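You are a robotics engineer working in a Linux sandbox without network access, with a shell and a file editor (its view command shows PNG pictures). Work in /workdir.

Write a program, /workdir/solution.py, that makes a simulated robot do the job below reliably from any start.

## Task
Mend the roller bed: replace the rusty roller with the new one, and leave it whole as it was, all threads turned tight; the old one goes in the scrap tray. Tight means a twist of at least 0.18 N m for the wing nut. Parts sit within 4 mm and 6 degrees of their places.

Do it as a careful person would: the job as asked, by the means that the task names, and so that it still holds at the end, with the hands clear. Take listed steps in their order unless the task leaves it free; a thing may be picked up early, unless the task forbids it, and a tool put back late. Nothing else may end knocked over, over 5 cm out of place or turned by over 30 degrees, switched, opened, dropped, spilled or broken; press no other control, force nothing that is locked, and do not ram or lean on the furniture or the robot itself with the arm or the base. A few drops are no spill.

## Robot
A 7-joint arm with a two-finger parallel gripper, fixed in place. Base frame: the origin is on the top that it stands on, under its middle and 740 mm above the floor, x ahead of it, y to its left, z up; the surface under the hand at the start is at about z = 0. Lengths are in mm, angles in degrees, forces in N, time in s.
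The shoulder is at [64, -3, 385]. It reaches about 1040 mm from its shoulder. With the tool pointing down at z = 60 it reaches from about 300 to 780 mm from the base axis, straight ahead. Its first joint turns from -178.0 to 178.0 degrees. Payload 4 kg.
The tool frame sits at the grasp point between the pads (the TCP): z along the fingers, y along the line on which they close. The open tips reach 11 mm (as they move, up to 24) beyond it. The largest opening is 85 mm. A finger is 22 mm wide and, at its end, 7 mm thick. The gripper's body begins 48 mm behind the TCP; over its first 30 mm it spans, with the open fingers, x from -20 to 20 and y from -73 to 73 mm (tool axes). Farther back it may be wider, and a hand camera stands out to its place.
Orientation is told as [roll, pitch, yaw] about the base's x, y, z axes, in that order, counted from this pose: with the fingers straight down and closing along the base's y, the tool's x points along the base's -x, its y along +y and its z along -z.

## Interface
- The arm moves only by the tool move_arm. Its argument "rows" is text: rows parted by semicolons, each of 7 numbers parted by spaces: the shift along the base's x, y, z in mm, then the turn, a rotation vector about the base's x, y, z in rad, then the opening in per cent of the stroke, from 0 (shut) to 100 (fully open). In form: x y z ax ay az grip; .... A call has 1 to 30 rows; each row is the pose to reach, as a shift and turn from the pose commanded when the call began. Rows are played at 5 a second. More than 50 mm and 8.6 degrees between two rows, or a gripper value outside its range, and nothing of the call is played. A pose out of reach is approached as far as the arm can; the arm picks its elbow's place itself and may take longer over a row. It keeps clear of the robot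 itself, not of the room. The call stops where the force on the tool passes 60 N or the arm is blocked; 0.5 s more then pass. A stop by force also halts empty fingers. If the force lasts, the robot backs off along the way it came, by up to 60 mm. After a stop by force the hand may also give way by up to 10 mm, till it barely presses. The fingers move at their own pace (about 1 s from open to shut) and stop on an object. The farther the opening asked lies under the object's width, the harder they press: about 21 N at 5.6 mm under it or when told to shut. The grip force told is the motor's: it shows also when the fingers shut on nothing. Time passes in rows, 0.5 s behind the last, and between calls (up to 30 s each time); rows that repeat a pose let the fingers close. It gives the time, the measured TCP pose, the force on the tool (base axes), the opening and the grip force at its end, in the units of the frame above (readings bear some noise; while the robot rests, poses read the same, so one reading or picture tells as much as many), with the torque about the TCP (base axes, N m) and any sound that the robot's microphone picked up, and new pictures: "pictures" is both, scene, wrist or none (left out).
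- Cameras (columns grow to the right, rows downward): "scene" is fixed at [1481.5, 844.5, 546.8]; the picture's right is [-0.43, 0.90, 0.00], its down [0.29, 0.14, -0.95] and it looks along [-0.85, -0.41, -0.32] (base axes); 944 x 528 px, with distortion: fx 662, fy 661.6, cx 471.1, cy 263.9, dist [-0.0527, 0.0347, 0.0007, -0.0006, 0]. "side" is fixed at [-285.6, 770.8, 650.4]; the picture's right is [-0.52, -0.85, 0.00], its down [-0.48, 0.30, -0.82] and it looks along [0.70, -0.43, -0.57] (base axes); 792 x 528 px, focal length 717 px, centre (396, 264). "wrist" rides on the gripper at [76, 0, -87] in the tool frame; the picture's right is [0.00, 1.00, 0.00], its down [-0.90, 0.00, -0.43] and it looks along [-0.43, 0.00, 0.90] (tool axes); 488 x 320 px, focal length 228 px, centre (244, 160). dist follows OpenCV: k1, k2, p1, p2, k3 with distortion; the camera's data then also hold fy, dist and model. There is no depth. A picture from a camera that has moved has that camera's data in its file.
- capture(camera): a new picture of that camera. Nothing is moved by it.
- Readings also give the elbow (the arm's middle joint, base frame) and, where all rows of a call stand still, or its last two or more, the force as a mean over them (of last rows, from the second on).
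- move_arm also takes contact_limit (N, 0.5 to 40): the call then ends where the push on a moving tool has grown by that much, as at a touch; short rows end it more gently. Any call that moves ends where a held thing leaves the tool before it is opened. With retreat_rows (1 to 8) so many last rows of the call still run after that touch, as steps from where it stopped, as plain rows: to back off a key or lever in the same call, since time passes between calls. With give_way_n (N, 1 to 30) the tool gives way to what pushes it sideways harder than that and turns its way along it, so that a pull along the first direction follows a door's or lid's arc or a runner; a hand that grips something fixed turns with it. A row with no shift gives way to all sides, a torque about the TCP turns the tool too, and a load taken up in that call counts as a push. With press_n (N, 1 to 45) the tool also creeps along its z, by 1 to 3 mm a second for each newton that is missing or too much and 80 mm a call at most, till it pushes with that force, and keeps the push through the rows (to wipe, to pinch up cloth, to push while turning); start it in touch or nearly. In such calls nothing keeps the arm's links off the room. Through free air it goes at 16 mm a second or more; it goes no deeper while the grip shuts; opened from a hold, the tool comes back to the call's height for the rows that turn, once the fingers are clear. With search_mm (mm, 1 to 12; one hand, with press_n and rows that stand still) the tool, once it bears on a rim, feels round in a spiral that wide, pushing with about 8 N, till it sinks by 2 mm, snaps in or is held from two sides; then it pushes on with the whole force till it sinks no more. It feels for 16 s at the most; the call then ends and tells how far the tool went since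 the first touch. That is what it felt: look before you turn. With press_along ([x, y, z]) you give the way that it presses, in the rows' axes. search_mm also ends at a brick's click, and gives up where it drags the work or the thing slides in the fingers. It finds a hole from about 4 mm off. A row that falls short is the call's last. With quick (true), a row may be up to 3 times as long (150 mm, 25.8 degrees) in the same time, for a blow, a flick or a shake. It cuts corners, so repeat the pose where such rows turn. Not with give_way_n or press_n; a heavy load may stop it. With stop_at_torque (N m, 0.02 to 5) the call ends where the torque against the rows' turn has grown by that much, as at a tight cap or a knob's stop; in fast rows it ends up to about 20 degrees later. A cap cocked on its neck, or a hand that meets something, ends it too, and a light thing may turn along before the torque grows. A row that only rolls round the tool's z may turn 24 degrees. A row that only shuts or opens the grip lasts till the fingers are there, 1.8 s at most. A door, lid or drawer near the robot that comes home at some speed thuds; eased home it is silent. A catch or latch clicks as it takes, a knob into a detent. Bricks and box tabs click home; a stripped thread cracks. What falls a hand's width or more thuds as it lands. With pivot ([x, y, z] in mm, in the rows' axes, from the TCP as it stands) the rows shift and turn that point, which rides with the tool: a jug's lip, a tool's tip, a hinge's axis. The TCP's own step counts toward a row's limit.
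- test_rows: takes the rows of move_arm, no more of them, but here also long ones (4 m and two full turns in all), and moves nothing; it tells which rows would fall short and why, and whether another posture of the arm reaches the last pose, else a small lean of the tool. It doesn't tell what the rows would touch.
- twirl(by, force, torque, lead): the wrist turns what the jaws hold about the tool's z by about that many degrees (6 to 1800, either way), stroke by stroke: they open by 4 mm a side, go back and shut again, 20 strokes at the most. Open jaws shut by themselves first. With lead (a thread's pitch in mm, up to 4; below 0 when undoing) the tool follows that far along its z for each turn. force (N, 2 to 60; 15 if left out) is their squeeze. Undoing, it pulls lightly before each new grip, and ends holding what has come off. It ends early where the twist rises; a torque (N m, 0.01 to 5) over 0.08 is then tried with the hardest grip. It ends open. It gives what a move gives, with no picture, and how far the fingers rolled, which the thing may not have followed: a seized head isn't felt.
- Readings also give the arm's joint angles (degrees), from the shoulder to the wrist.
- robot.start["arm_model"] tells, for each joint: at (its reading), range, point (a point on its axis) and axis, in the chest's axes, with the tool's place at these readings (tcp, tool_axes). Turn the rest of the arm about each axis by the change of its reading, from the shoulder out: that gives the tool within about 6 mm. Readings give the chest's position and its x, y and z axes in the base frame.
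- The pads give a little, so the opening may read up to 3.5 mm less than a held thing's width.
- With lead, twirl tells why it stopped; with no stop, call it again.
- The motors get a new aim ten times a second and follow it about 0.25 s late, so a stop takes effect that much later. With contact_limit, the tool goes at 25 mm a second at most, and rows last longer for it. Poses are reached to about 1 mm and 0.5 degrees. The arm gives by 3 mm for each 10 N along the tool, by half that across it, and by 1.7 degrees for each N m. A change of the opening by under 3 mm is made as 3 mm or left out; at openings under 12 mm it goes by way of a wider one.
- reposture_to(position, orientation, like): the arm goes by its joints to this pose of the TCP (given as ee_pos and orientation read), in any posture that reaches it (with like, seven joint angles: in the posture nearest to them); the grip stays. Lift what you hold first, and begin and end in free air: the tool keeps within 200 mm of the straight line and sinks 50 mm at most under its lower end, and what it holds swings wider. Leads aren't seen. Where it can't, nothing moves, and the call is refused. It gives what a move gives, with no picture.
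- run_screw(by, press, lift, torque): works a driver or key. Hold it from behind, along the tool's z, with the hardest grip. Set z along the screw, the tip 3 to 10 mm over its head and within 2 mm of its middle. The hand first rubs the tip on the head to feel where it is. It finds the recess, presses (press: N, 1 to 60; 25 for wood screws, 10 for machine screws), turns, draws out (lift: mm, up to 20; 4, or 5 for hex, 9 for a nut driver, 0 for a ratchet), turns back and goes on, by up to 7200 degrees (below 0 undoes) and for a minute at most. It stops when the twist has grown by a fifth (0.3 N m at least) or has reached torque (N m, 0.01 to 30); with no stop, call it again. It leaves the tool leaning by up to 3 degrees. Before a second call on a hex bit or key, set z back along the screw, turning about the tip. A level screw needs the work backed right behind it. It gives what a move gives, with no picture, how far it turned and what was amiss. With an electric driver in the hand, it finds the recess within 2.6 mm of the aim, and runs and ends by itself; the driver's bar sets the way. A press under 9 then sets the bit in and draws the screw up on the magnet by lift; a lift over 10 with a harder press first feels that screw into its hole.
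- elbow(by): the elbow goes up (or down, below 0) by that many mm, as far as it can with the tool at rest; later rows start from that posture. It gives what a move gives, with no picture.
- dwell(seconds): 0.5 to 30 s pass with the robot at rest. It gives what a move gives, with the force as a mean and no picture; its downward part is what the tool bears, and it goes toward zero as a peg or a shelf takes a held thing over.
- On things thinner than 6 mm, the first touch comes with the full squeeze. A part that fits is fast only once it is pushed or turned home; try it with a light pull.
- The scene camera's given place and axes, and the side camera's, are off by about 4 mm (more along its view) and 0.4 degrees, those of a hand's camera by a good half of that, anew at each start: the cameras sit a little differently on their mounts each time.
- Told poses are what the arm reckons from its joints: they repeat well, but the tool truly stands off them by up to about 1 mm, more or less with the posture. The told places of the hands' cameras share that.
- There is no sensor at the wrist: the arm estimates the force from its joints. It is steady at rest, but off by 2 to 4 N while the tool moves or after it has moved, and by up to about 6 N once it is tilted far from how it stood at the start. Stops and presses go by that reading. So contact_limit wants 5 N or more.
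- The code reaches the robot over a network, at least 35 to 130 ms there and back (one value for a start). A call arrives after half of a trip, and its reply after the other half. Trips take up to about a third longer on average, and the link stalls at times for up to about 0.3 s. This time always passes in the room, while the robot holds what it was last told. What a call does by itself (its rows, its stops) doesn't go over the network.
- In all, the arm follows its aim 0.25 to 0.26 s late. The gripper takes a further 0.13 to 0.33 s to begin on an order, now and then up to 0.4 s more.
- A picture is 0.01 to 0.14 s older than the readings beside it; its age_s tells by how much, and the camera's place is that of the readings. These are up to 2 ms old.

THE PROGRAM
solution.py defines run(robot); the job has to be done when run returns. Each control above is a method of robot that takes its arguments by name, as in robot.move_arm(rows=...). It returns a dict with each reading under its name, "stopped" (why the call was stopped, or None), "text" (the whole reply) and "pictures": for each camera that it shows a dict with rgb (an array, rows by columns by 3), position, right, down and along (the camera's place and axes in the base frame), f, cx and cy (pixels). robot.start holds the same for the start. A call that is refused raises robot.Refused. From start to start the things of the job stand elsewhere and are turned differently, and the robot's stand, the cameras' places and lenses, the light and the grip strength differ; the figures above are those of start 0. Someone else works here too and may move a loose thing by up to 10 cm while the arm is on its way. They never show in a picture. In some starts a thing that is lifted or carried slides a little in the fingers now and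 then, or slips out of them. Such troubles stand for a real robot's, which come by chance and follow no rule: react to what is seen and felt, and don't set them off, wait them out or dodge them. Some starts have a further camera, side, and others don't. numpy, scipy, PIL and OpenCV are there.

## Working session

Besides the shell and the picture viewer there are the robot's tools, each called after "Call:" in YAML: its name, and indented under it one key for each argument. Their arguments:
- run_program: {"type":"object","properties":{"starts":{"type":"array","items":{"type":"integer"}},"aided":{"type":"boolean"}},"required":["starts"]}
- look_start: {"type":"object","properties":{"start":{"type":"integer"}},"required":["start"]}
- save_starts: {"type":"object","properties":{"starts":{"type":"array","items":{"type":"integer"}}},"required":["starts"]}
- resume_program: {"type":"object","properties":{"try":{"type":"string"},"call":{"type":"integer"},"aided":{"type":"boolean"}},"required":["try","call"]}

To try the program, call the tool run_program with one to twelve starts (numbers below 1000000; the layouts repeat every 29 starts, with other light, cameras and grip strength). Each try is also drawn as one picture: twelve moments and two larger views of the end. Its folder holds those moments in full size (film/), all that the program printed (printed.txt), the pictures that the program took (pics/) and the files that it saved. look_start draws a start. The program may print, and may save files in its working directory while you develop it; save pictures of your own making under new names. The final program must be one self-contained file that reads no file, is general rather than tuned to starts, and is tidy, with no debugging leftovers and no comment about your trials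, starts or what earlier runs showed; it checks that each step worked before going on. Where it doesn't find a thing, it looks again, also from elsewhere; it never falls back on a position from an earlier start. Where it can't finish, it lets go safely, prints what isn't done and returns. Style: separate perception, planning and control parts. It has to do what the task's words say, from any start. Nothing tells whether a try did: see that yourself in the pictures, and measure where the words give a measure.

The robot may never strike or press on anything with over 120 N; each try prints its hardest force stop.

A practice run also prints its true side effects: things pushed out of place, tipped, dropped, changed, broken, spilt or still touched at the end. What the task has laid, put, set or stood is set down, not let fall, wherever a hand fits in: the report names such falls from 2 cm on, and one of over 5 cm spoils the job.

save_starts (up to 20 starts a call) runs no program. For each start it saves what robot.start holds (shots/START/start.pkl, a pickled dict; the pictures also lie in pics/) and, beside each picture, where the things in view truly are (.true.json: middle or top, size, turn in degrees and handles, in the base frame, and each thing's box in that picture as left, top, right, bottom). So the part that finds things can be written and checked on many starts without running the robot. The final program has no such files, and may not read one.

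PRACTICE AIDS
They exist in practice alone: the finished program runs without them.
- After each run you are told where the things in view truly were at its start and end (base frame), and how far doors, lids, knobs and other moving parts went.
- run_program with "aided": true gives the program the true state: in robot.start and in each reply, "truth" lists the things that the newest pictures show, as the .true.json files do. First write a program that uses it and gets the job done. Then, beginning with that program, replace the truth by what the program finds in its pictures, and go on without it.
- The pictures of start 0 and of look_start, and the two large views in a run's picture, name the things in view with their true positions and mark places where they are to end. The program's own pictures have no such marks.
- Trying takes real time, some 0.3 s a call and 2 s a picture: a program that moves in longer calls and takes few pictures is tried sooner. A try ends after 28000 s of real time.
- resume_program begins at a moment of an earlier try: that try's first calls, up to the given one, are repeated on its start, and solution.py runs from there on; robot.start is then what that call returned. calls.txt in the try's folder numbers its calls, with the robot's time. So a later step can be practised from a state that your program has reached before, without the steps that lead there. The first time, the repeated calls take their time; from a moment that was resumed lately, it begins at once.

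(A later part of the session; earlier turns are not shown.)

```bash
cd /workdir; cat src/00_head.py src/05_shapes.py src/10_view.py
```

```text
"""Mend the roller bed: swap the rusty roller for the new one and rebuild the bed.

Perception finds the things in the pictures, planning chooses grips, parking places
and paths, control moves the arm, and the job strings the steps together.
Lengths are in mm, angles in degrees, and everything is in the robot's base frame
unless it is said to be in a thing's own frame.
"""
import copy
import functools
import itertools
from dataclasses import dataclass

import cv2
import numpy as np
from scipy import ndimage
from scipy.spatial.transform import Rotation


class Trouble(Exception):
    """A step cannot be done."""


class Setback(Trouble):
    """A step went wrong, but may be tried again."""


class Blocked(Setback):
    """The hand does not get where it should."""


class Lost(Setback):
    """A thing is not where it should be, on the bench or in the hand."""

    def __init__(self, thing):
        super().__init__(f"the {thing.kind.name} is not where it should be")
        thing.lost = True


# ======================================================================================
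# Geometry
# ======================================================================================

def turn(axis, degrees):
    """Rotation matrix about the axis 'x', 'y' or 'z'."""
    return Rotation.from_euler(axis, degrees, degrees=True).as_matrix()


def wrap(degrees, period=360.0):
    return (degrees + period / 2) % period - period / 2


def unit(vector):
    return vector / np.linalg.norm(vector, axis=-1, keepdims=True)


def grid(xs, ys, zs):
    """All combinations of the given coordinates, as rows."""
    return np.stack(np.meshgrid(xs, ys, zs, indexing="ij"), -1).reshape(-1, 3).astype(float)


def disc(centre, radius, step):
    """Grid points on the bench around a centre."""
    offsets = np.arange(-radius, radius + 1, step)
    points = grid(offsets, offsets, [0])
    return points[np.linalg.norm(points, axis=1) <= radius] + (centre[0], centre[1], 0)


def with_yaws(centres, yaws):
    """Level poses, as rows of x, y and yaw."""
    return np.column_stack([np.repeat(centres[:, :2], len(yaws), 0), np.tile(yaws, len(centres))])


def placed(poses, points):
    """Points of a thing's frame for each of many level poses."""
    c, s = np.cos(np.radians(poses[:, 2:])), np.sin(np.radians(poses[:, 2:]))
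    x, y, z = points.T
    return np.stack([poses[:, :1] + c * x - s * y, poses[:, 1:2] + s * x + c * y, z + 0 * c], -1)


class Pose:
    """A frame: its origin p and its axes, the columns of R."""

    def __init__(self, p=(0, 0, 0), R=None):
        self.p = np.array(p, float)
        self.R = np.eye(3) if R is None else np.array(R, float)

    @staticmethod
    def flat(x, y, yaw, z=0.0):
        return Pose((x, y, z), turn("z", yaw))

    @property
    def yaw(self):
        return float(np.degrees(np.arctan2(self.R[1, 0], self.R[0, 0])))

    @property
    def tilt(self):
        return float(np.degrees(np.arccos(np.clip(self.R[2, 2], -1, 1))))

    def __call__(self, points):
        return np.asarray(points, float) @ self.R.T + self.p

    def __matmul__(self, other):
        return Pose(self(other.p), self.R @ other.R)

    def inverse(self):
        return Pose(-self.R.T @ self.p, self.R.T)

    def local(self, points):
        return (np.asarray(points, float) - self.p) @ self.R

    def shifted(self, shift):
        return Pose(self.p + shift, self.R)

    def raised(self, height):
        return self.shifted((0, 0, height))

    def at_height(self, z):
        return self.raised(z - self.p[2])

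    def backed(self, distance):
        """This frame moved back along its own z."""
        return self.shifted(-distance * self.R[:, 2])

    def turned(self, axis, degrees):
        """This frame turned about one of its own axes."""
        return Pose(self.p, self.R @ turn(axis, degrees))

    def swung(self, point, spin):
        """This frame turned about a point by a rotation matrix."""
        return Pose(point + spin @ (self.p - point), spin @ self.R)

    def nudged(self, change):
        """This frame moved in its own axes by three shifts and three turns."""
        return self @ Pose(change[:3], Rotation.from_rotvec(np.radians(change[3:])).as_matrix())

    def toward(self, other, share):
        spin = Rotation.from_matrix(self.R.T @ other.R).as_rotvec()
        return Pose(self.p + share * (other.p - self.p), self.R @ Rotation.from_rotvec(share * spin).as_matrix())

    def distance(self, other):
        return float(np.linalg.norm(other.p - self.p))

    def angle(self, other):
        return float(np.degrees(Rotation.from_matrix(other.R @ self.R.T).magnitude()))

    def near(self, other, distance, angle):
        return self.distance(other) < distance and self.angle(other) < angle


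class Box:
    """A box between two corners of a frame."""

    def __init__(self, low, high, frame=Pose()):
        self.low, self.high, self.frame = np.minimum(low, high) * 1.0, np.maximum(low, high) * 1.0, frame

    @staticmethod
    def standing(length, width, top, x=0.0, y=0.0, foot=0.0):
        return Box((x - length / 2, y - width / 2, foot), (x + length / 2, y + width / 2, top))

    def points(self, count=2):
        """A lattice through the box; by default its corners."""
        return self.frame(grid(*np.linspace(self.low, self.high, count).T))


def moved(boxes, pose):
    return [Box(box.low, box.high, pose @ box.frame) for box in boxes]


class Solids:
    """Boxes, stacked for quick tests."""

    def __init__(self, boxes):
        self.centres = np.array([box.frame((box.low + box.high) / 2) for box in boxes])
        self.axes = np.array([box.frame.R for box in boxes])
        self.halves = np.array([(box.high - box.low) / 2 for box in boxes])

    def hold(self, points):
        """Which of the points lie within these boxes."""
        local = np.einsum("pfi,fia->pfa", points[:, None] - self.centres, self.axes)
        return (np.abs(local) < self.halves).all(-1).any(-1)

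    def gap(self, pose, fixed):
        """The least gap between these boxes, riding on a pose, and fixed ones; below 0 if they meet."""
        axes = pose.R @ self.axes
        apart = fixed.centres - pose(self.centres)[:, None]
        cosines = np.abs(axes.transpose(0, 2, 1)[:, None] @ fixed.axes)
        own = np.abs(apart @ axes) - self.halves[:, None] - np.einsum("mfab,fb->mfa", cosines, fixed.halves)
        other = (np.abs(np.einsum("mfi,fib->mfb", apart, fixed.axes)) - fixed.halves
                 - np.einsum("mfab,ma->mfb", cosines, self.halves))
        return float(np.maximum(own.max(-1), other.max(-1)).min())


# ======================================================================================
# The shapes of the things. The bed's frame has x along the guides, its origin on the
# bench. A part's frame has x along it; its origin is under its middle, a roller's in it.
# ======================================================================================

RAIL_Y, RAIL_TOP, PIN_X, PIN_TOP = 95.0, 54.0, 132.5, 70.0
GUIDE_SIZE, BRIDGE_SIZE = (300.0, 24.0, 28.0), (216.0, 32.0, 30.0)
PIN_HOLE_RADIUS, STUD_HOLE_RADIUS = 4.5, 5.15
GUIDE_TOP = RAIL_TOP + GUIDE_SIZE[2]
BRIDGE_TOP = GUIDE_TOP + BRIDGE_SIZE[2]
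STUD_TOP, THREAD_TOP, PITCH = 127.0, 119.7, 1.25
SLOTS_X, SLOT_Z = (-96.0, -32.0, 32.0, 96.0), 47.0
ROLLER_RADIUS, ROLLER_BODY, ROLLER_LENGTH = 19.0, 156.0, 200.0
NUT_SIZE, HUB_TOP, WING_HALF = (40.0, 17.0, 21.7), 10.8, 1.9
FOOT_RADIUS, HUB_RADIUS, BORE_RADIUS = 8.3, 6.8, 3.5
REST_SIZE = (130.0, 70.0, 8.0)
TRAY_SIZE, TRAY_FLOOR = (260.0, 130.0, 40.0), 4.0
LEAFLET_WIDTH, LEAFLET_DEPTH, LEAFLET_SHEET, LEAFLET_LEAN = 420.0, 193.0, 300.0, 27.7

# Seen from the side: the corners (x, z) of the half at x > 0, from the foot up.
GUIDE_PROFILE = [(0, 0), (150, 0), (150, 28), (0, 28)]
BRIDGE_PROFILE = [(0, 18), (82, 18), (82, 0), (108, 0), (108, 30), (0, 30)]
NUT_PROFILE = [(0, 0), (8.3, 0), (8, 2), (17.5, 6), (20, 12), (20, 17.5), (17.5, 21.7), (13.8, 21.7), (6.5, 11), (0, 11)]

FRAME_BOXES = ([Box.standing(GUIDE_SIZE[0], GUIDE_SIZE[1], RAIL_TOP, y=y) for y in (-RAIL_Y, RAIL_Y)]
               + [Box.standing(34, 274, 12, x=x) for x in (-127, 127)]
               + [Box.standing(8, 8, STUD_TOP, y=y) for y in (-RAIL_Y, RAIL_Y)]
               + [Box.standing(8, 8, PIN_TOP, x, y) for x in (-PIN_X, PIN_X) for y in (-RAIL_Y, RAIL_Y)])
ROLLER_BOXES = [Box.standing(ROLLER_BODY + 4, 2 * ROLLER_RADIUS, ROLLER_RADIUS, foot=-ROLLER_RADIUS),
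                Box.standing(ROLLER_LENGTH, 10, 5, foot=-5)]
REST_BOXES = [Box.standing(*REST_SIZE)] + [Box.standing(17, 62, 20, x=x) for x in (-56.5, 56.5)]
TRAY_BOXES = ([Box.standing(TRAY_SIZE[0], 5, TRAY_SIZE[2], y=side * (TRAY_SIZE[1] - 5) / 2) for side in (-1, 1)]
              + [Box.standing(5, TRAY_SIZE[1], TRAY_SIZE[2], x=end * (TRAY_SIZE[0] - 5) / 2) for end in (-1, 1)]
              + [Box.standing(*TRAY_SIZE[:2], TRAY_FLOOR)])
LEAFLET_BOXES = [Box((-LEAFLET_WIDTH / 2, 0, 0), (LEAFLET_WIDTH / 2, 6, LEAFLET_SHEET), Pose(R=turn("x", -LEAFLET_LEAN))),
                 Box.standing(LEAFLET_WIDTH, LEAFLET_DEPTH - 100, 190, y=LEAFLET_DEPTH / 2 + 50)]
STAND_BOXES = [Box.standing(240, 436, 97, foot=55), Box.standing(230, 230, 55),
               Box.standing(70, 70, 900, y=150), Box.standing(110, 110, 420, x=60)]


def tip_reach(opening):
    """How far the finger tips stand beyond the TCP."""
    return float(np.interp(opening, (0, 24, 38, 50, 68, 85), (24, 24, 22.5, 20.5, 16.5, 11)))


def finger_boxes(opening):
    """The fingers and their links, in the tool's frame."""
    half, tip = opening / 2, tip_reach(opening)
    boxes = [Box((-20, -58 - half / 3, -95), (20, 58 + half / 3, tip - 75))]
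    for side in (-1, 1):
        boxes += [Box((-11, side * half, tip - 14), (11, side * (half + 7.5), tip)),
                  Box((-11, side * half, tip - 38), (11, side * (half + 13), tip - 14)),
                  Box((-18, side * (half + 1), tip - 46), (18, side * (half + 22), tip - 38)),
                  Box((-18, side * (half + 1), tip - 75), (18, side * (half + 32), tip - 46))]
    return boxes


def hand_boxes(opening):
    """The fingers, the gripper's body with what is mounted on it, and the wrist."""
    return finger_boxes(opening) + [Box((-20, -30, -76), (20, 30, -48)),
                                    Box((-62, -40, -150), (40, 40, -76)), Box((35, -16, -125), (100, 16, -80)),
                                    Box((0, -48, -170), (88, 48, -135)), Box((-55, -55, -365), (55, 55, -140))]


class Edges:
    """Points on the border of a patch that is bright in a tone, with the border's run and outward way."""

    def __init__(self, tone, points, runs, outs):
        self.tone, self.points = tone, np.asarray(points, float)
        self.runs = np.broadcast_to(runs, self.points.shape).astype(float)
        self.outs = np.broadcast_to(outs, self.points.shape).astype(float)

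    def only(self, keep):
        return Edges(self.tone, self.points[keep], self.runs[keep], self.outs[keep])

    def moved(self, pose):
        return Edges(self.tone, pose(self.points), self.runs @ pose.R.T, self.outs @ pose.R.T)

    def facing_away(self, eye):
        """The part whose side face is hidden from the eye, so that the border is a clean one."""
        return self.only(np.sum(unit(eye - self.points) * self.outs, 1) < 0.03)


def rectangle(tone, length, width, z, corner=3.0):
    """The sides and the ends of a level rectangle."""
    sides = grid(np.linspace(-1, 1, int(length / 4)) * (length / 2 - corner), [-width / 2, width / 2], [z])
    ends = grid([-length / 2, length / 2], np.linspace(-1, 1, int(width / 2.5)) * (width / 2 - corner), [z])
    return [Edges(tone, sides, (1, 0, 0), np.sign(sides) * (0, 1, 0)), Edges(tone, ends, (0, 1, 0), np.sign(ends) * (1, 0, 0))]


def circle(tone, centre, radius, hollow=False, count=16):
    angles = np.arange(count) * 2 * np.pi / count
    rays = np.column_stack([np.cos(angles), np.sin(angles), 0 * angles])
    return Edges(tone, centre + radius * rays, np.cross((0, 0, 1), rays), -rays if hollow else rays)


def bar_outline(tone, size, holes, eye):
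    return ([edges.facing_away(eye) for edges in rectangle(tone, *size)]
            + [circle(tone, (x, 0, size[2]), radius, hollow=True) for x, radius in holes])


def guide_outline(eye):
    return bar_outline("white", GUIDE_SIZE, [(-PIN_X, PIN_HOLE_RADIUS), (0, STUD_HOLE_RADIUS), (PIN_X, PIN_HOLE_RADIUS)], eye)


def bridge_outline(eye):
    return bar_outline("yellow", BRIDGE_SIZE, [(-RAIL_Y, STUD_HOLE_RADIUS), (RAIL_Y, STUD_HOLE_RADIUS)], eye)


def bed_outline(eye):
    """The edges of the whole bed that its nuts and bridge leave free."""
    seat = Pose.flat(0, 0, 90, GUIDE_TOP)
    outline = [edges.moved(seat) for edges in bar_outline("yellow", BRIDGE_SIZE, (), seat.local(eye))]
    for y in (-RAIL_Y, RAIL_Y):
        seat = Pose((0, y, RAIL_TOP))
        outline += [edges.only(np.abs(edges.points[:, 0]) > 35).moved(seat) for edges in guide_outline(seat.local(eye))]
    return outline


def roller_outline(tone, eye):
    """The two sides of a roller and the near halves of its end rims."""
    def rays(angles):
        return np.column_stack([0 * angles, np.sin(angles), np.cos(angles)])

    toward, graze = np.arctan2(eye[1], eye[2]), np.arccos(min(1.0, ROLLER_RADIUS / np.hypot(eye[1], eye[2])))
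    along = grid(np.linspace(-1, 1, 24) * (ROLLER_BODY / 2 - 4), [0], [0])
    arc = rays(toward + np.linspace(-0.7, 0.7, 12) * graze)
    return ([Edges(tone, along + ROLLER_RADIUS * ray, (1, 0, 0), ray) for ray in rays(toward + np.array([-graze, graze]))]
            + [Edges(tone, ROLLER_RADIUS * arc + (end * ROLLER_BODY / 2, 0, 0), np.cross((1, 0, 0), arc), (end, 0, 0))
               for end in (-1, 1)])


def nut_outline(eye):
    """The ring on top of the hub and the tips of the wings."""
    ring = circle("steel", (0, 0, HUB_TOP), HUB_RADIUS, count=24)
    tips = grid([-17, -16, -15, -14, 14, 15, 16, 17], [-WING_HALF, WING_HALF], [NUT_SIZE[2]])
    return [ring.only(np.abs(ring.points[:, 1]) > 2.5), circle("steel", (0, 0, HUB_TOP), BORE_RADIUS, hollow=True),
            Edges("steel", tips, (1, 0, 0), np.sign(tips) * (0, 1, 0))]


def side_outline(tone, profile, y, step):
    """The border of a part's side face, which lies at this y: its steep stretches, its upper and its lower ones."""
    rows = []
    for (x0, z0), (x1, z1) in zip(profile, profile[1:]):
        length = np.hypot(x1 - x0, z1 - z0)
        count, dx, dz = int(np.ceil(length / min(step, length / 4 + 1))), (x1 - x0) / length, (z1 - z0) / length
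        rows += [[(end * (x0 + dx * s), y, z0 + dz * s), (end * dx, 0, dz), (end * dz, 0, -dx)]
                 for s in (np.arange(count) + 0.5) * length / count for end in (-1, 1)]
    edges = Edges(tone, *np.transpose(rows, (1, 0, 2)))
    steep = np.abs(edges.outs[:, 0]) > 0.7
    return [edges.only(steep)] + [edges.only(~steep & (way * edges.outs[:, 2] > 0)) for way in (1, -1)]


def tray_outline(eye):
    return [edges.only(way * edges.outs.sum(1) > 0).facing_away(eye)
            for edges in rectangle("red", *TRAY_SIZE, corner=15) for way in (-1, 1)]


def rest_outline(eye):
    return rectangle("wood", *REST_SIZE)


def leaflet_outline(eye):
    """The foot and the lower sides of the sheet. Its frame lies at the middle of its foot, y to its back."""
    slope = turn("x", -LEAFLET_LEAN)[:, 2]
    foot = Edges("white", grid(np.linspace(-0.48, 0.48, 40) * LEAFLET_WIDTH, [0], [2]), (1, 0, 0), (0, -1, 0))
    return [foot] + [Edges("white", np.outer(np.linspace(10, 200, 20), slope) + (side * LEAFLET_WIDTH / 2, 0, 0),
                           slope, (side, 0, 0)) for side in (-1, 1)]


@dataclass(frozen=True, eq=False)
class Kind:
    """What things of one sort share. A part that lies on its side is a sort of its own."""
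    name: str
    boxes: list
    outline: object
    grain: float                # the step of a search for it
    width: float = 0.0          # between the pads
    grip: tuple = (0, 0, 0)     # the TCP's usual place in its frame
    shifts: tuple = (0,)        # how far from there it may be taken, along its x
    round: bool = False
    symmetric: bool = True      # the same when turned half round
    upright: object = None      # if it lies on its side: the Kind that it is when it stands,
    standing: Pose = None       # and the frame of that Kind in its own

    @property
    def lying_z(self):
        """The height of its frame over what it lies on."""
        return ROLLER_RADIUS if self.round else 0.0

    @property
    def reach(self):
        """How far it spreads from its frame."""
        return max(np.linalg.norm(box.points()[:, :2], axis=1).max() for box in self.boxes)

    @property
    def core(self):
        """Points well inside its main body."""
        box = self.boxes[0]
        margin = np.minimum(6, (box.high - box.low) / 2)
        return Box(box.low + margin, box.high - margin, box.frame).points(9)

    @property
    def overturned(self):
        """Whether it lies farther over than on its side."""
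        return self.standing.tilt > 100

    @property
    def small(self):
        return self.reach < 40


def toppled_bar(kind, tone, profile, width, grip):
    """A bar that lies on its side. It is taken by the upper rims of its top and its underside."""
    _, thickness, height = kind.boxes[0].high - kind.boxes[0].low
    standing = Pose((0, height / 2, thickness / 2), turn("x", 90))
    border = [edges.moved(standing) for edges in side_outline(tone, profile, thickness / 2, 4)]
    arch = border[2].only(np.abs(border[2].points[:, 1]) < height / 2 - 1)
    return Kind(kind.name, moved(kind.boxes, standing), lambda eye: [edges.facing_away(eye) for edges in border] + [arch],
                kind.grain, width, grip, (0, 15, -15, 30), False, not len(arch.points), kind, standing)


def toppled_nut(roll, tilt):
    """A nut that rests on its hub and one wing, or on both wings. It is taken by the tips of its wings."""
    axes = turn("z", 90) @ turn("y", roll) @ turn("x", tilt)
    standing = Pose((-3.7, 0, 8 if roll else 7), axes).backed(HUB_TOP)
    border = side_outline("steel", NUT_PROFILE, WING_HALF, 1.5)
    wings = [edges.only(np.abs(edges.points[:, 0]) > FOOT_RADIUS) for edges in border]
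    foot_line = border[2].only(border[2].points[:, 2] == 0)

    def outline(eye):
        foot_in_sight = unit(standing.local(eye))[2] < -0.3
        foot = [circle("steel", (0, 0, 0), FOOT_RADIUS), circle("steel", (0, 0, 0), BORE_RADIUS, hollow=True)]
        return [edges.moved(standing) for edges in wings + (foot if foot_in_sight else [foot_line])]

    return Kind(NUT.name, [Box((-14.7, -19.7, 0), (7, 19.7, 16.6))], outline,
                NUT.grain, 39.4, (4, 0, 23), (0,), False, False, NUT, standing)


NUT = Kind("wing nut", [Box.standing(*NUT_SIZE)], nut_outline, 2.2, 16.7, (0, 0, 26))
GUIDE = Kind("side guide", [Box.standing(*GUIDE_SIZE)], guide_outline, 7, 24, (0, 0, 30), (0, 25, -25, 50))
BRIDGE = Kind("bridge", [Box.standing(*BRIDGE_SIZE)], bridge_outline, 9, 32, (16, 0, 32), (0, 20, -32, -52))
NEW_ROLLER, RUSTY_ROLLER = (
    Kind(name, ROLLER_BOXES, functools.partial(roller_outline, tone), 11, 38, (4, 0, 10), (0, 12, 24, 36, 48), True)
    for name, tone in (("new roller", "steel"), ("rusty roller", "rust")))
TRAY = Kind("scrap tray", TRAY_BOXES, tray_outline, 20)
REST = Kind("roller rest", REST_BOXES, rest_outline, 8)
LEAFLET = Kind("leaflet", LEAFLET_BOXES, leaflet_outline, 20, symmetric=False)
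TOPPLED = {NUT: [toppled_nut(-17, 90), toppled_nut(17, 90), toppled_nut(0, 118)],
           GUIDE: [toppled_bar(GUIDE, "white", GUIDE_PROFILE, 28, (0, 0, 41))],
           BRIDGE: [toppled_bar(BRIDGE, "yellow", BRIDGE_PROFILE, 12, (0, -9, 44))]}


@dataclass(eq=False)
class Thing:
    """One thing of the job: where it is, where it belongs on the bed and where it is to wait."""
    kind: Kind
    pose: Pose
    seat: Pose = None
    parking: Pose = None
    lost: bool = False

    @property
    def boxes(self):
        return moved(self.kind.boxes, self.pose)

    @property
    def seated(self):
        return self.pose is self.seat


# ======================================================================================
# Perception: pictures
# ======================================================================================

def ramp(value, low, high):
    return np.clip((value - low) / (high - low), 0.0, 1.0)


def band(value, low, high, soft):
    return ramp(value, low - soft, low) * ramp(value, high + soft, high)


def read(image, pixels):
    """Values of an image at pixels; those of its border outside it."""
    flat = pixels.reshape(-1, 2).astype(np.float32)
    padded = np.pad(flat, ((0, 1024 - len(flat) % 1024), (0, 0))).reshape(-1, 1024, 2)
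    values = cv2.remap(image, padded, None, cv2.INTER_LINEAR, borderMode=cv2.BORDER_REPLICATE)
    return values.reshape((-1,) + image.shape[2:])[:len(flat)].reshape(pixels.shape[:-1] + image.shape[2:])


class View:
    """A picture with its camera. `mount` corrects the told place of the camera.

    `cover` holds for each pixel the height up to which known things hide what lies that way.
    """

    TONES = {"white": [(0.1, 0.3, 0.6)], "yellow": [(0.5, 0.5, -1.0)], "steel": [(-0.6, 0.3, 1.0)],
             "rust": [(2.5, -1.5, -1.0), (0.0, 10.0, -10.0)], "wood": [(1.5, -0.6, -0.9)], "red": [(1.0, -0.7, -0.3)]}
    OPEN, HIDDEN = -50.0, 5000.0

    def __init__(self, picture, mount=np.zeros(6)):
        self.rgb = np.asarray(picture["rgb"], np.float32) / 255
        axes = np.column_stack([picture[k] for k in ("right", "down", "along")])
        self.told = Pose(picture["position"], Rotation.from_matrix(axes).as_matrix())
        self.set_mount(mount)
        self.focal = np.array([picture["f"], picture.get("fy", picture["f"])])
        self.centre = np.array([picture["cx"], picture["cy"]]) - 0.5
        self.dist = np.array(picture["dist"], float)[:5] if "dist" in picture else None
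        inside = np.full(np.subtract(self.rgb.shape[:2], 2), self.OPEN, np.float32)
        self.cover = np.pad(inside, 1, constant_values=self.HIDDEN)
        self._tones, self._colours = {}, {}

    def set_mount(self, mount):
        self.mount, self.camera = mount, self.told.nudged(mount)

    def behind(self, boxes, wholly=False):
        """This view with boxes in the way, which hide what is not higher than they are, or else all."""
        view = copy.copy(self)
        view.cover = self.cover.copy()
        for points in sorted((box.points(5) for box in boxes), key=lambda points: points[:, 2].max()):
            top = self.HIDDEN if wholly else points[:, 2].max() + 3
            points = points[self.camera.local(points)[:, 2] > 10]
            if len(points):
                cv2.fillConvexPoly(view.cover, cv2.convexHull(np.round(self.project(points)).astype(np.int32)), top)
        view.cover = np.maximum(view.cover, self.cover)
        return view

    def project(self, points):
        """Pixels of points; those behind the camera land far outside the picture."""
        q = self.camera.local(points)
        depth = np.where(q[..., 2] > 1, q[..., 2], np.nan)
        x, y = q[..., 0] / depth, q[..., 1] / depth
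        if self.dist is not None:
            k1, k2, p1, p2, k3 = self.dist
            r2 = x * x + y * y
            gain = 1 + r2 * (k1 + r2 * (k2 + r2 * k3))
            x, y = (x * gain + 2 * p1 * x * y + p2 * (r2 + 2 * x * x),
                    y * gain + p1 * (r2 + 2 * y * y) + 2 * p2 * x * y)
        pixels = np.stack([x, y], -1) * self.focal + self.centre
        return np.clip(np.nan_to_num(pixels, nan=-1e4), -1e4, 1e4)

    def on_plane(self, pixels, z):
        """Where the rays of pixels meet a level plane."""
        xy = (np.asarray(pixels, float).reshape(-1, 2) - self.centre) / self.focal
        if self.dist is not None:
            xy = cv2.undistortPoints(xy[:, None], np.eye(3), self.dist)[:, 0]
        rays = np.column_stack([xy, np.ones(len(xy))]) @ self.camera.R.T
        return self.camera.p + rays * (z - self.camera.p[2]) / np.minimum(rays[:, 2:], -1e-3)

    def sample(self, image, points):
        return read(image, self.project(points))

    def sees(self, points):
        return self.sample(self.cover, points) < points[..., 2]

    def tone(self, name):
        """A grey picture in which things of one kind stand out bright: the least of some mixes of red, green and blue."""
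        if name not in self._tones:
            self._tones[name] = np.min([self.rgb @ np.float32(weights) for weights in self.TONES[name]], 0)
        return self._tones[name]

    def colour(self, name):
        """How well each pixel has a named colour, from 0 to 1."""
        if not self._colours:
            hue, sat, val = cv2.split(cv2.cvtColor(cv2.GaussianBlur(self.rgb, (0, 0), 0.7), cv2.COLOR_RGB2HSV))
            hue = wrap(hue)
            self._colours.update(yellow=band(hue, 36, 58, 6) * ramp(sat, 0.3, 0.45) * ramp(val, 0.2, 0.35),
                                 rust=band(hue, 8, 28, 5) * ramp(sat, 0.45, 0.58) * ramp(val, 0.1, 0.18),
                                 white=ramp(sat, 0.25, 0.15) * ramp(val, 0.45, 0.65))
        return self._colours[name].astype(np.float32)


def colour_share(views, name, points):
    """For sets of points (last but one axis), the mean of a colour in the view that shows most of it."""
    return np.max([(view.sample(view.colour(name), points) * view.sees(points)).mean(-1) for view in views], 0)


def blobs(mask, least):
    """Pixel lists (column, row) of the connected patches of a mask, largest first."""
    count, labels, stats, _ = cv2.connectedComponentsWithStats(mask.astype(np.uint8))
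    order = sorted(range(1, count), key=lambda i: -stats[i, cv2.CC_STAT_AREA])
    return [np.argwhere(labels == i)[:, ::-1] for i in order if stats[i, cv2.CC_STAT_AREA] >= least]
```

```bash
cd /workdir; cat src/11_fit.py src/12_find.py
```

```text
# ======================================================================================
# Perception: finding a shape and fitting its edges
# ======================================================================================

def climb(score, start, steps, rounds):
    """Improve a level pose (x, y, yaw) by ever finer searches around it."""
    best, steps = np.array(start, float), np.array(steps, float)
    around = grid(*[np.arange(-2, 3)] * 3)
    for _ in range(rounds):
        poses = best + around * steps
        values = score(poses) - 1e-6 * np.abs(around).sum(1)
        best, steps = poses[np.argmax(values)], steps / 2
    return best, float(values.max())


def spot(views, kind, centres, rest, count):
    """The poses near the given centres at which a thing's outline best fits the pictures.

    `rest` is the thing's pose over a level frame on the bench.
    """
    groups = [edges.moved(rest) for edges in kind.outline(np.array([0.0, 0.0, 1e5]))]
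    points, outs = (np.concatenate(parts) for parts in zip(*[(edges.points, edges.outs) for edges in groups]))

    def score(poses, step, most):
        some = np.unique(np.linspace(0, len(points) - 1, most).astype(int))
        inner, outer = (placed(poses, points[some] + way * step * outs[some]) for way in (-1, 1))
        total = 0.0
        for view in views:
            image, pixels = view.tone(groups[0].tone), view.project(inner)
            fall = read(image, pixels) - view.sample(image, outer)
            total += ((ramp(fall, 0.02, 0.15) - 0.35) * (read(view.cover, pixels) < inner[..., 2])).mean(1)
        return total

    grain = kind.grain
    steps = np.array([grain, grain, np.degrees(grain / kind.reach)])
    poses = with_yaws(centres, np.arange(0, 180 if kind.symmetric else 360, 1.5 * steps[2]))
    scores = np.concatenate([score(poses[i:i + 4000], grain, 32) for i in range(0, len(poses), 4000)])
    found = []
    while len(found) < count and scores.max() > 0:
        start = poses[np.argmax(scores)]
        scores[np.linalg.norm(poses[:, :2] - start[:2], axis=1) < 3 * grain] = 0
        start, _ = climb(lambda p: score(p, 0.6 * grain, 120), start, steps / 2, 2)
        found.append(climb(lambda p: score(p, 0.3 * grain, 120), start, steps / 4, 2)[0])
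    return [Pose.flat(*pose) @ rest for pose in found]


def match_edges(view, pose, edges, span):
    """For the edge points in sight: the points, where the picture's edge lies, its normal and its strength."""
    seen = edges.moved(pose)
    pixels = view.project(seen.points)
    run = view.project(seen.points + 0.5 * seen.runs) - pixels
    run /= np.linalg.norm(run, axis=1, keepdims=True) + 1e-9
    normal = run[:, ::-1] * (1, -1)
    normal *= np.sign(np.sum(normal * (view.project(seen.points + 0.5 * seen.outs) - pixels), 1))[:, None]
    keep = np.max([read(view.cover, pixels + k * normal) for k in (-2, 2)], 0) < seen.points[:, 2]
    pixels, run, normal = pixels[keep], run[keep], normal[keep]
    steps = np.arange(-span - 1, span + 1.1, 0.5)
    lines = pixels[:, None] + steps[:, None] * normal[:, None]
    profile = np.mean([read(view.tone(edges.tone), lines + k * run[:, None]) for k in (-0.7, 0, 0.7)], 0)
    fall, steps = profile[:, :-2] - profile[:, 2:], steps[1:-1]
    peak = 1 + np.argmax((fall * np.exp(-0.5 * (steps / span) ** 2))[:, 1:-1], 1)
    before, top, after = (fall[np.arange(len(peak)), peak + k] for k in (-1, 0, 1))
    offset = steps[peak] + np.clip(0.25 * (after - before) / np.maximum(2 * top - before - after, 1e-6), -0.5, 0.5)
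    return edges.points[keep], pixels + offset[:, None] * normal, normal, ramp(top, 0.015, 0.08)


def fit_edges(views, outline, pose, slack, spans=(8, 4, 2), mount_slack=None, fewest=2):
    """Refine a pose, and on request the camera mount that the views share, by the thing's edges.

    `outline(eye)` gives the thing's Edges; the slacks are the expected errors along and about each axis.
    Returns the pose and how well the pictures bear it out, from 0 to 1; -1 with under `fewest` Edges in sight.
    """
    scale = np.r_[slack, np.zeros(6) if mount_slack is None else mount_slack]
    free, state, mount = np.flatnonzero(scale), np.zeros(12), views[0].mount

    def apply(values):
        for view in views if mount_slack is not None else ():
            view.set_mount(mount + values[6:])
        return pose.nudged(values[:6])

    def misses(values):
        at = apply(values)
        return np.concatenate([np.sum((view.project(at(points)) - found) * normal, 1)
                               for view, (points, found, normal, _) in matches])

    for span in spans:
        at = apply(state)
        matches = [(view, match_edges(view, at, edges, span))
                   for view in views for edges in outline(at.local(view.camera.p)) if len(edges.points)]
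        matches = [(view, match) for view, match in matches if len(match[0]) >= 5]
        if len(matches) < fewest:
            return at, -1.0
        strength = np.concatenate([match[3] for _, match in matches])
        for tolerance in (span / 2, span / 4, span / 4):
            miss = misses(state)
            slopes = np.column_stack([(misses(state + 0.01 * np.eye(12)[i]) - miss) / 0.01 for i in free])
            weighted = slopes.T * strength / (1 + (miss / tolerance) ** 2) ** 2
            prior = scale[free] ** -2.0
            state[free] -= np.linalg.solve(weighted @ slopes + np.diag(prior), weighted @ miss + prior * state[free])
    borne_out = (np.abs(misses(state)) < 1.3) & (strength > 0.25)
    groups = np.split(borne_out, np.cumsum([len(match[0]) for _, match in matches])[:-1])
    return apply(state), float(np.mean([group.mean() for group in groups]))


# ======================================================================================
# Perception: the things of the job
# ======================================================================================

SURE, CLEAR = 0.68, 0.85     # qualities of a fit: enough to go by, and enough to look no further
MOUNT_SLACK = (2.5, 2.5, 2.5, 0.3, 0.3, 0.3)


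def spot_bed(views):
    """Rough poses that the whole bed may have, the likeliest first, from its bridge and guides."""
    bridge = grid([-9, 9], np.linspace(-80, 80, 9), [BRIDGE_TOP - 4])
    beside = grid([-45, 45], np.linspace(-60, 60, 4), [BRIDGE_TOP + 12])
    along = np.r_[np.linspace(-142, -40, 5), np.linspace(40, 142, 5)]
    guides = grid(along, [-RAIL_Y, RAIL_Y], [GUIDE_TOP - 3])
    outside = np.r_[grid(along, [-RAIL_Y - 30, RAIL_Y + 30], [GUIDE_TOP]),
                    grid([-170, 170], [-RAIL_Y, RAIL_Y], [GUIDE_TOP])]

    def score(view, poses):
        def share(name, points):
            return colour_share([view], name, placed(poses, points))
        return (share("yellow", bridge) + share("white", guides)
                - 0.3 * share("yellow", beside) - 0.5 * share("white", outside)) / 2

    found = []
    for view in views:
        for blob in blobs(view.colour("yellow") > 0.5, 60)[:4]:
            centre = view.on_plane(blob, BRIDGE_TOP - 5).mean(0)
            if 200 < np.hypot(*centre[:2]) < 1000:
                poses = with_yaws(disc(centre, 60, 12), np.arange(0, 180, 5))
                start = poses[np.argmax(score(view, poses))]
                found.append(climb(lambda p: score(view, p), start, (6, 6, 2.5), 4))
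    found.sort(key=lambda f: -f[1])
    return [Pose.flat(*pose) for pose, quality in found if quality > 0.45]


def find_bed(view):
    """The bed's pose in one view from above, or None."""
    for rough in spot_bed([view]):
        pose, quality = fit_edges([view], bed_outline, rough, (10, 10, 3, 0, 0, 5), spans=(8, 6, 4, 2))
        if quality > 0.5:
            return pose.at_height(0)
    return None


def calibrate(views, bed):
    """The bed's exact pose and the hand camera's mount, from views of the bed from several sides."""
    bed, quality = fit_edges(views, bed_outline, bed, (5, 5, 1, 0, 0, 2), mount_slack=MOUNT_SLACK)
    if quality < 0.55:
        raise Trouble("the bed does not look as it should")
    return bed, views[0].mount


def find_rusty_slot(views, bed):
    """Where along the bed the rusty roller lies."""
    tops = np.array([grid(x + np.array([-8, 0, 8]), np.linspace(-60, 60, 9), [SLOT_Z + 17]) for x in SLOTS_X])
    rust = colour_share(views, "rust", bed(tops))
    if rust.max() < 0.3:
        raise Trouble("no roller of the bed looks rusty")
    return SLOTS_X[int(np.argmax(rust))]


def find_wings(view, seat):
    """The way in which the wings of a nut on its stud point."""
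    yaws = np.arange(0.0, 180.0, 3.0)
    poses = with_yaws(seat.p[None], yaws)
    wings, beside = (placed(poses, grid([-17, -15, -13, 13, 15, 17], across, [seat.p[2] + NUT_SIZE[2] - 1]))
                     for across in ([-0.7, 0.7], [-5, 5]))
    image = -view.tone("yellow")
    contrast = np.abs(view.sample(image, wings).reshape(len(yaws), 6, 2).mean(2)
                      - view.sample(image, beside).reshape(len(yaws), 6, 2).mean(2)).mean(1)
    return float(yaws[np.argmax(contrast)])


@dataclass
class Sighting:
    """How a thing may lie, and how well the pictures bear that out."""
    quality: float
    kind: Kind
    pose: Pose


def lying_slack(kind):
    """How far off a thing that lies somewhere may be from a first guess."""
    return (8, 8, 6, 0, 2, 5) if kind.round else (8, 8, 0.5, 0, 0, 8)


def sightings(views, kind, centre, radius, rest=Pose(), slack=None, count=4):
    """How a thing may lie within a radius of a point, the likeliest first."""
    guesses = spot(views[:3], kind, disc(centre, radius, 1.25 * kind.grain), rest.raised(kind.lying_z), count)
    fits = [fit_edges(views, kind.outline, guess, slack or lying_slack(kind), (10, 6, 4, 2) if slack else (6, 4, 2))
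            for guess in guesses]
    return sorted((Sighting(quality, kind, pose) for pose, quality in fits), key=lambda seen: -seen.quality)


def search(views, kind, centre, radius):
    """The pose of a thing that stands on the bench within a radius of a point, or None."""
    return next((seen.pose for seen in sightings(views, kind, centre, radius) if seen.quality > SURE), None)


def has_its_colour(views, seen):
    """Whether a sighting has the colour of its kind. Steel has none of its own."""
    groups = seen.kind.outline(np.array([0.0, 0.0, 1e5]))
    if groups[0].tone not in ("white", "yellow", "rust"):
        return True
    points = seen.pose(np.concatenate([edges.points - 3 * edges.outs for edges in groups]))
    shares = np.concatenate([view.sample(view.colour(groups[0].tone), points)[view.sees(points)] for view in views])
    return shares.sum() >= 0.2 * len(shares)


def search_fallen(views, kind, centre, radius, others):
    """The likeliest Sighting, or None, of a part that may lie anyhow: upright or on its side, on the bench or on `others`."""
    if kind is NUT:
        rests, slack = [Pose((0, 0, z)) for z in (8, 54, 82, 112)], (8, 8, 5, 0, 0, 8)
    else:
        rests = [Pose((0, 0, z), turn("y", pitch)) for z, pitch in
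                 ((0, 0), (30, 0), (60, 0), (25, -11), (25, 11), (45, -22), (45, 22), (65, -11), (65, 11))]
        slack = (10, 10, 15, 0 if kind.round else 6, 10, 8)
    best, most = None, 0.0
    for raised, guesses in enumerate([[()], [(rest, slack, 2) for rest in rests]]):
        for way, guess in itertools.product([kind] + TOPPLED.get(kind, []), guesses):
            for seen in sightings(views, way, centre, radius, *guess):
                merit = seen.quality - 0.06 * raised - 0.06 * (way is not kind and kind is not NUT)
                if merit > most and has_its_colour(views, seen) and others.hold(seen.pose(way.core)).mean() < 0.15:
                    best, most = seen, merit
        if best and best.quality > CLEAR:
            break
    if best and not kind.round and best.pose.p[2] < 4 and best.pose.tilt < 8:
        level_pose = Pose.flat(*best.pose.p[:2], best.pose.yaw)
        best.pose = fit_edges(views, best.kind.outline, level_pose, lying_slack(kind))[0]
    return best


def recheck(views, kind, pose):
    """The exact pose of a thing that should lie about here, or None if it is seen not to."""
    seen, quality = fit_edges(views, kind.outline, pose, lying_slack(kind), fewest=1)
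    if quality > 0.6:
        return seen
    return pose if quality < 0 or (kind.small and quality > 0.25) else None


def find_in_hand(view, tool, kind, hold):
    """The pose of a held thing in the tool's frame, where it may have slid from `hold`; None if unclear.

    A nut is too small to show its height or tilt, so only its place and turn are fitted.
    """
    if kind is NUT:
        slack, starts = (3, 0.5, 0, 0, 0, 10), [hold.turned("z", wrap(hold.yaw, 180) + yaw) for yaw in (0, -22, 22)]
    else:
        slack = (5, 0.5, 3, 0, 4, 0.7)
        starts = [Pose((along, 0, down), turn("y", tilt)) @ hold
                  for tilt, along, down in itertools.product((0, -8, 8, -16, 16), (0, -5, 5, -10, 10), (0, 6))]
    best, most = None, SURE
    for start in starts:
        pose, quality = fit_edges([view], kind.outline, tool @ start, slack)
        if quality > most:
            best, most = tool.inverse() @ pose, quality
        if most > CLEAR:
            break
    return best


class Bench:
    """A map of the bench top around the bed: how far it reaches and where it was seen bare."""

    CELL, REACH = 4.0, 560.0

    def __init__(self, views, bed):
        self.corner = bed.p[:2] - self.REACH
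        offsets = np.arange(0, 2 * self.REACH, self.CELL)
        points = grid(self.corner[0] + offsets, self.corner[1] + offsets, [0]).reshape(len(offsets), -1, 3)
        points = points.transpose(1, 0, 2)
        bare = np.zeros(points.shape[:2], bool)
        guides = bed(grid([-110, -80, -50, 50, 80, 110], [-RAIL_Y, RAIL_Y], [GUIDE_TOP]))
        for view in views:
            if view.sees(guides).sum() >= 3:
                white = np.median(view.sample(view.rgb, guides[view.sees(guides)]), 0)
                red, green, blue = np.moveaxis(view.sample(cv2.blur(view.rgb, (3, 3)), points) / white + 0.01, -1, 0)
                warmth = np.log(red / blue)
                bare |= view.sees(points) & (warmth > 0.14) & (warmth < 0.65) & (red > green) & (red > 0.08) & (red < 0.7)
        self.bare = ndimage.binary_closing(ndimage.binary_opening(bare, iterations=2), iterations=2)
        patches = blobs(self.bare, 300)
        if not patches:
            raise Trouble("no free bench is in sight")
        self.top = np.zeros(bare.shape, np.uint8)
        cv2.fillConvexPoly(self.top, cv2.convexHull(np.concatenate(patches).astype(np.int32)), 1)

    def cells(self, points):
        return (points[..., :2] - self.corner) / self.CELL

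    def distance_map(self, inside):
        """For each cell, how far it lies within a region."""
        return (ndimage.distance_transform_edt(np.pad(inside, 1))[1:-1, 1:-1] * self.CELL - self.CELL / 2).astype(np.float32)

    def room_map(self, boxes):
        """For each cell, how far it lies from the boxes, seen from above."""
        free = np.ones(self.top.shape, np.uint8)
        for box in boxes:
            cv2.fillConvexPoly(free, cv2.convexHull(np.round(self.cells(box.points())).astype(np.int32)), 0)
        return self.distance_map(free)
```

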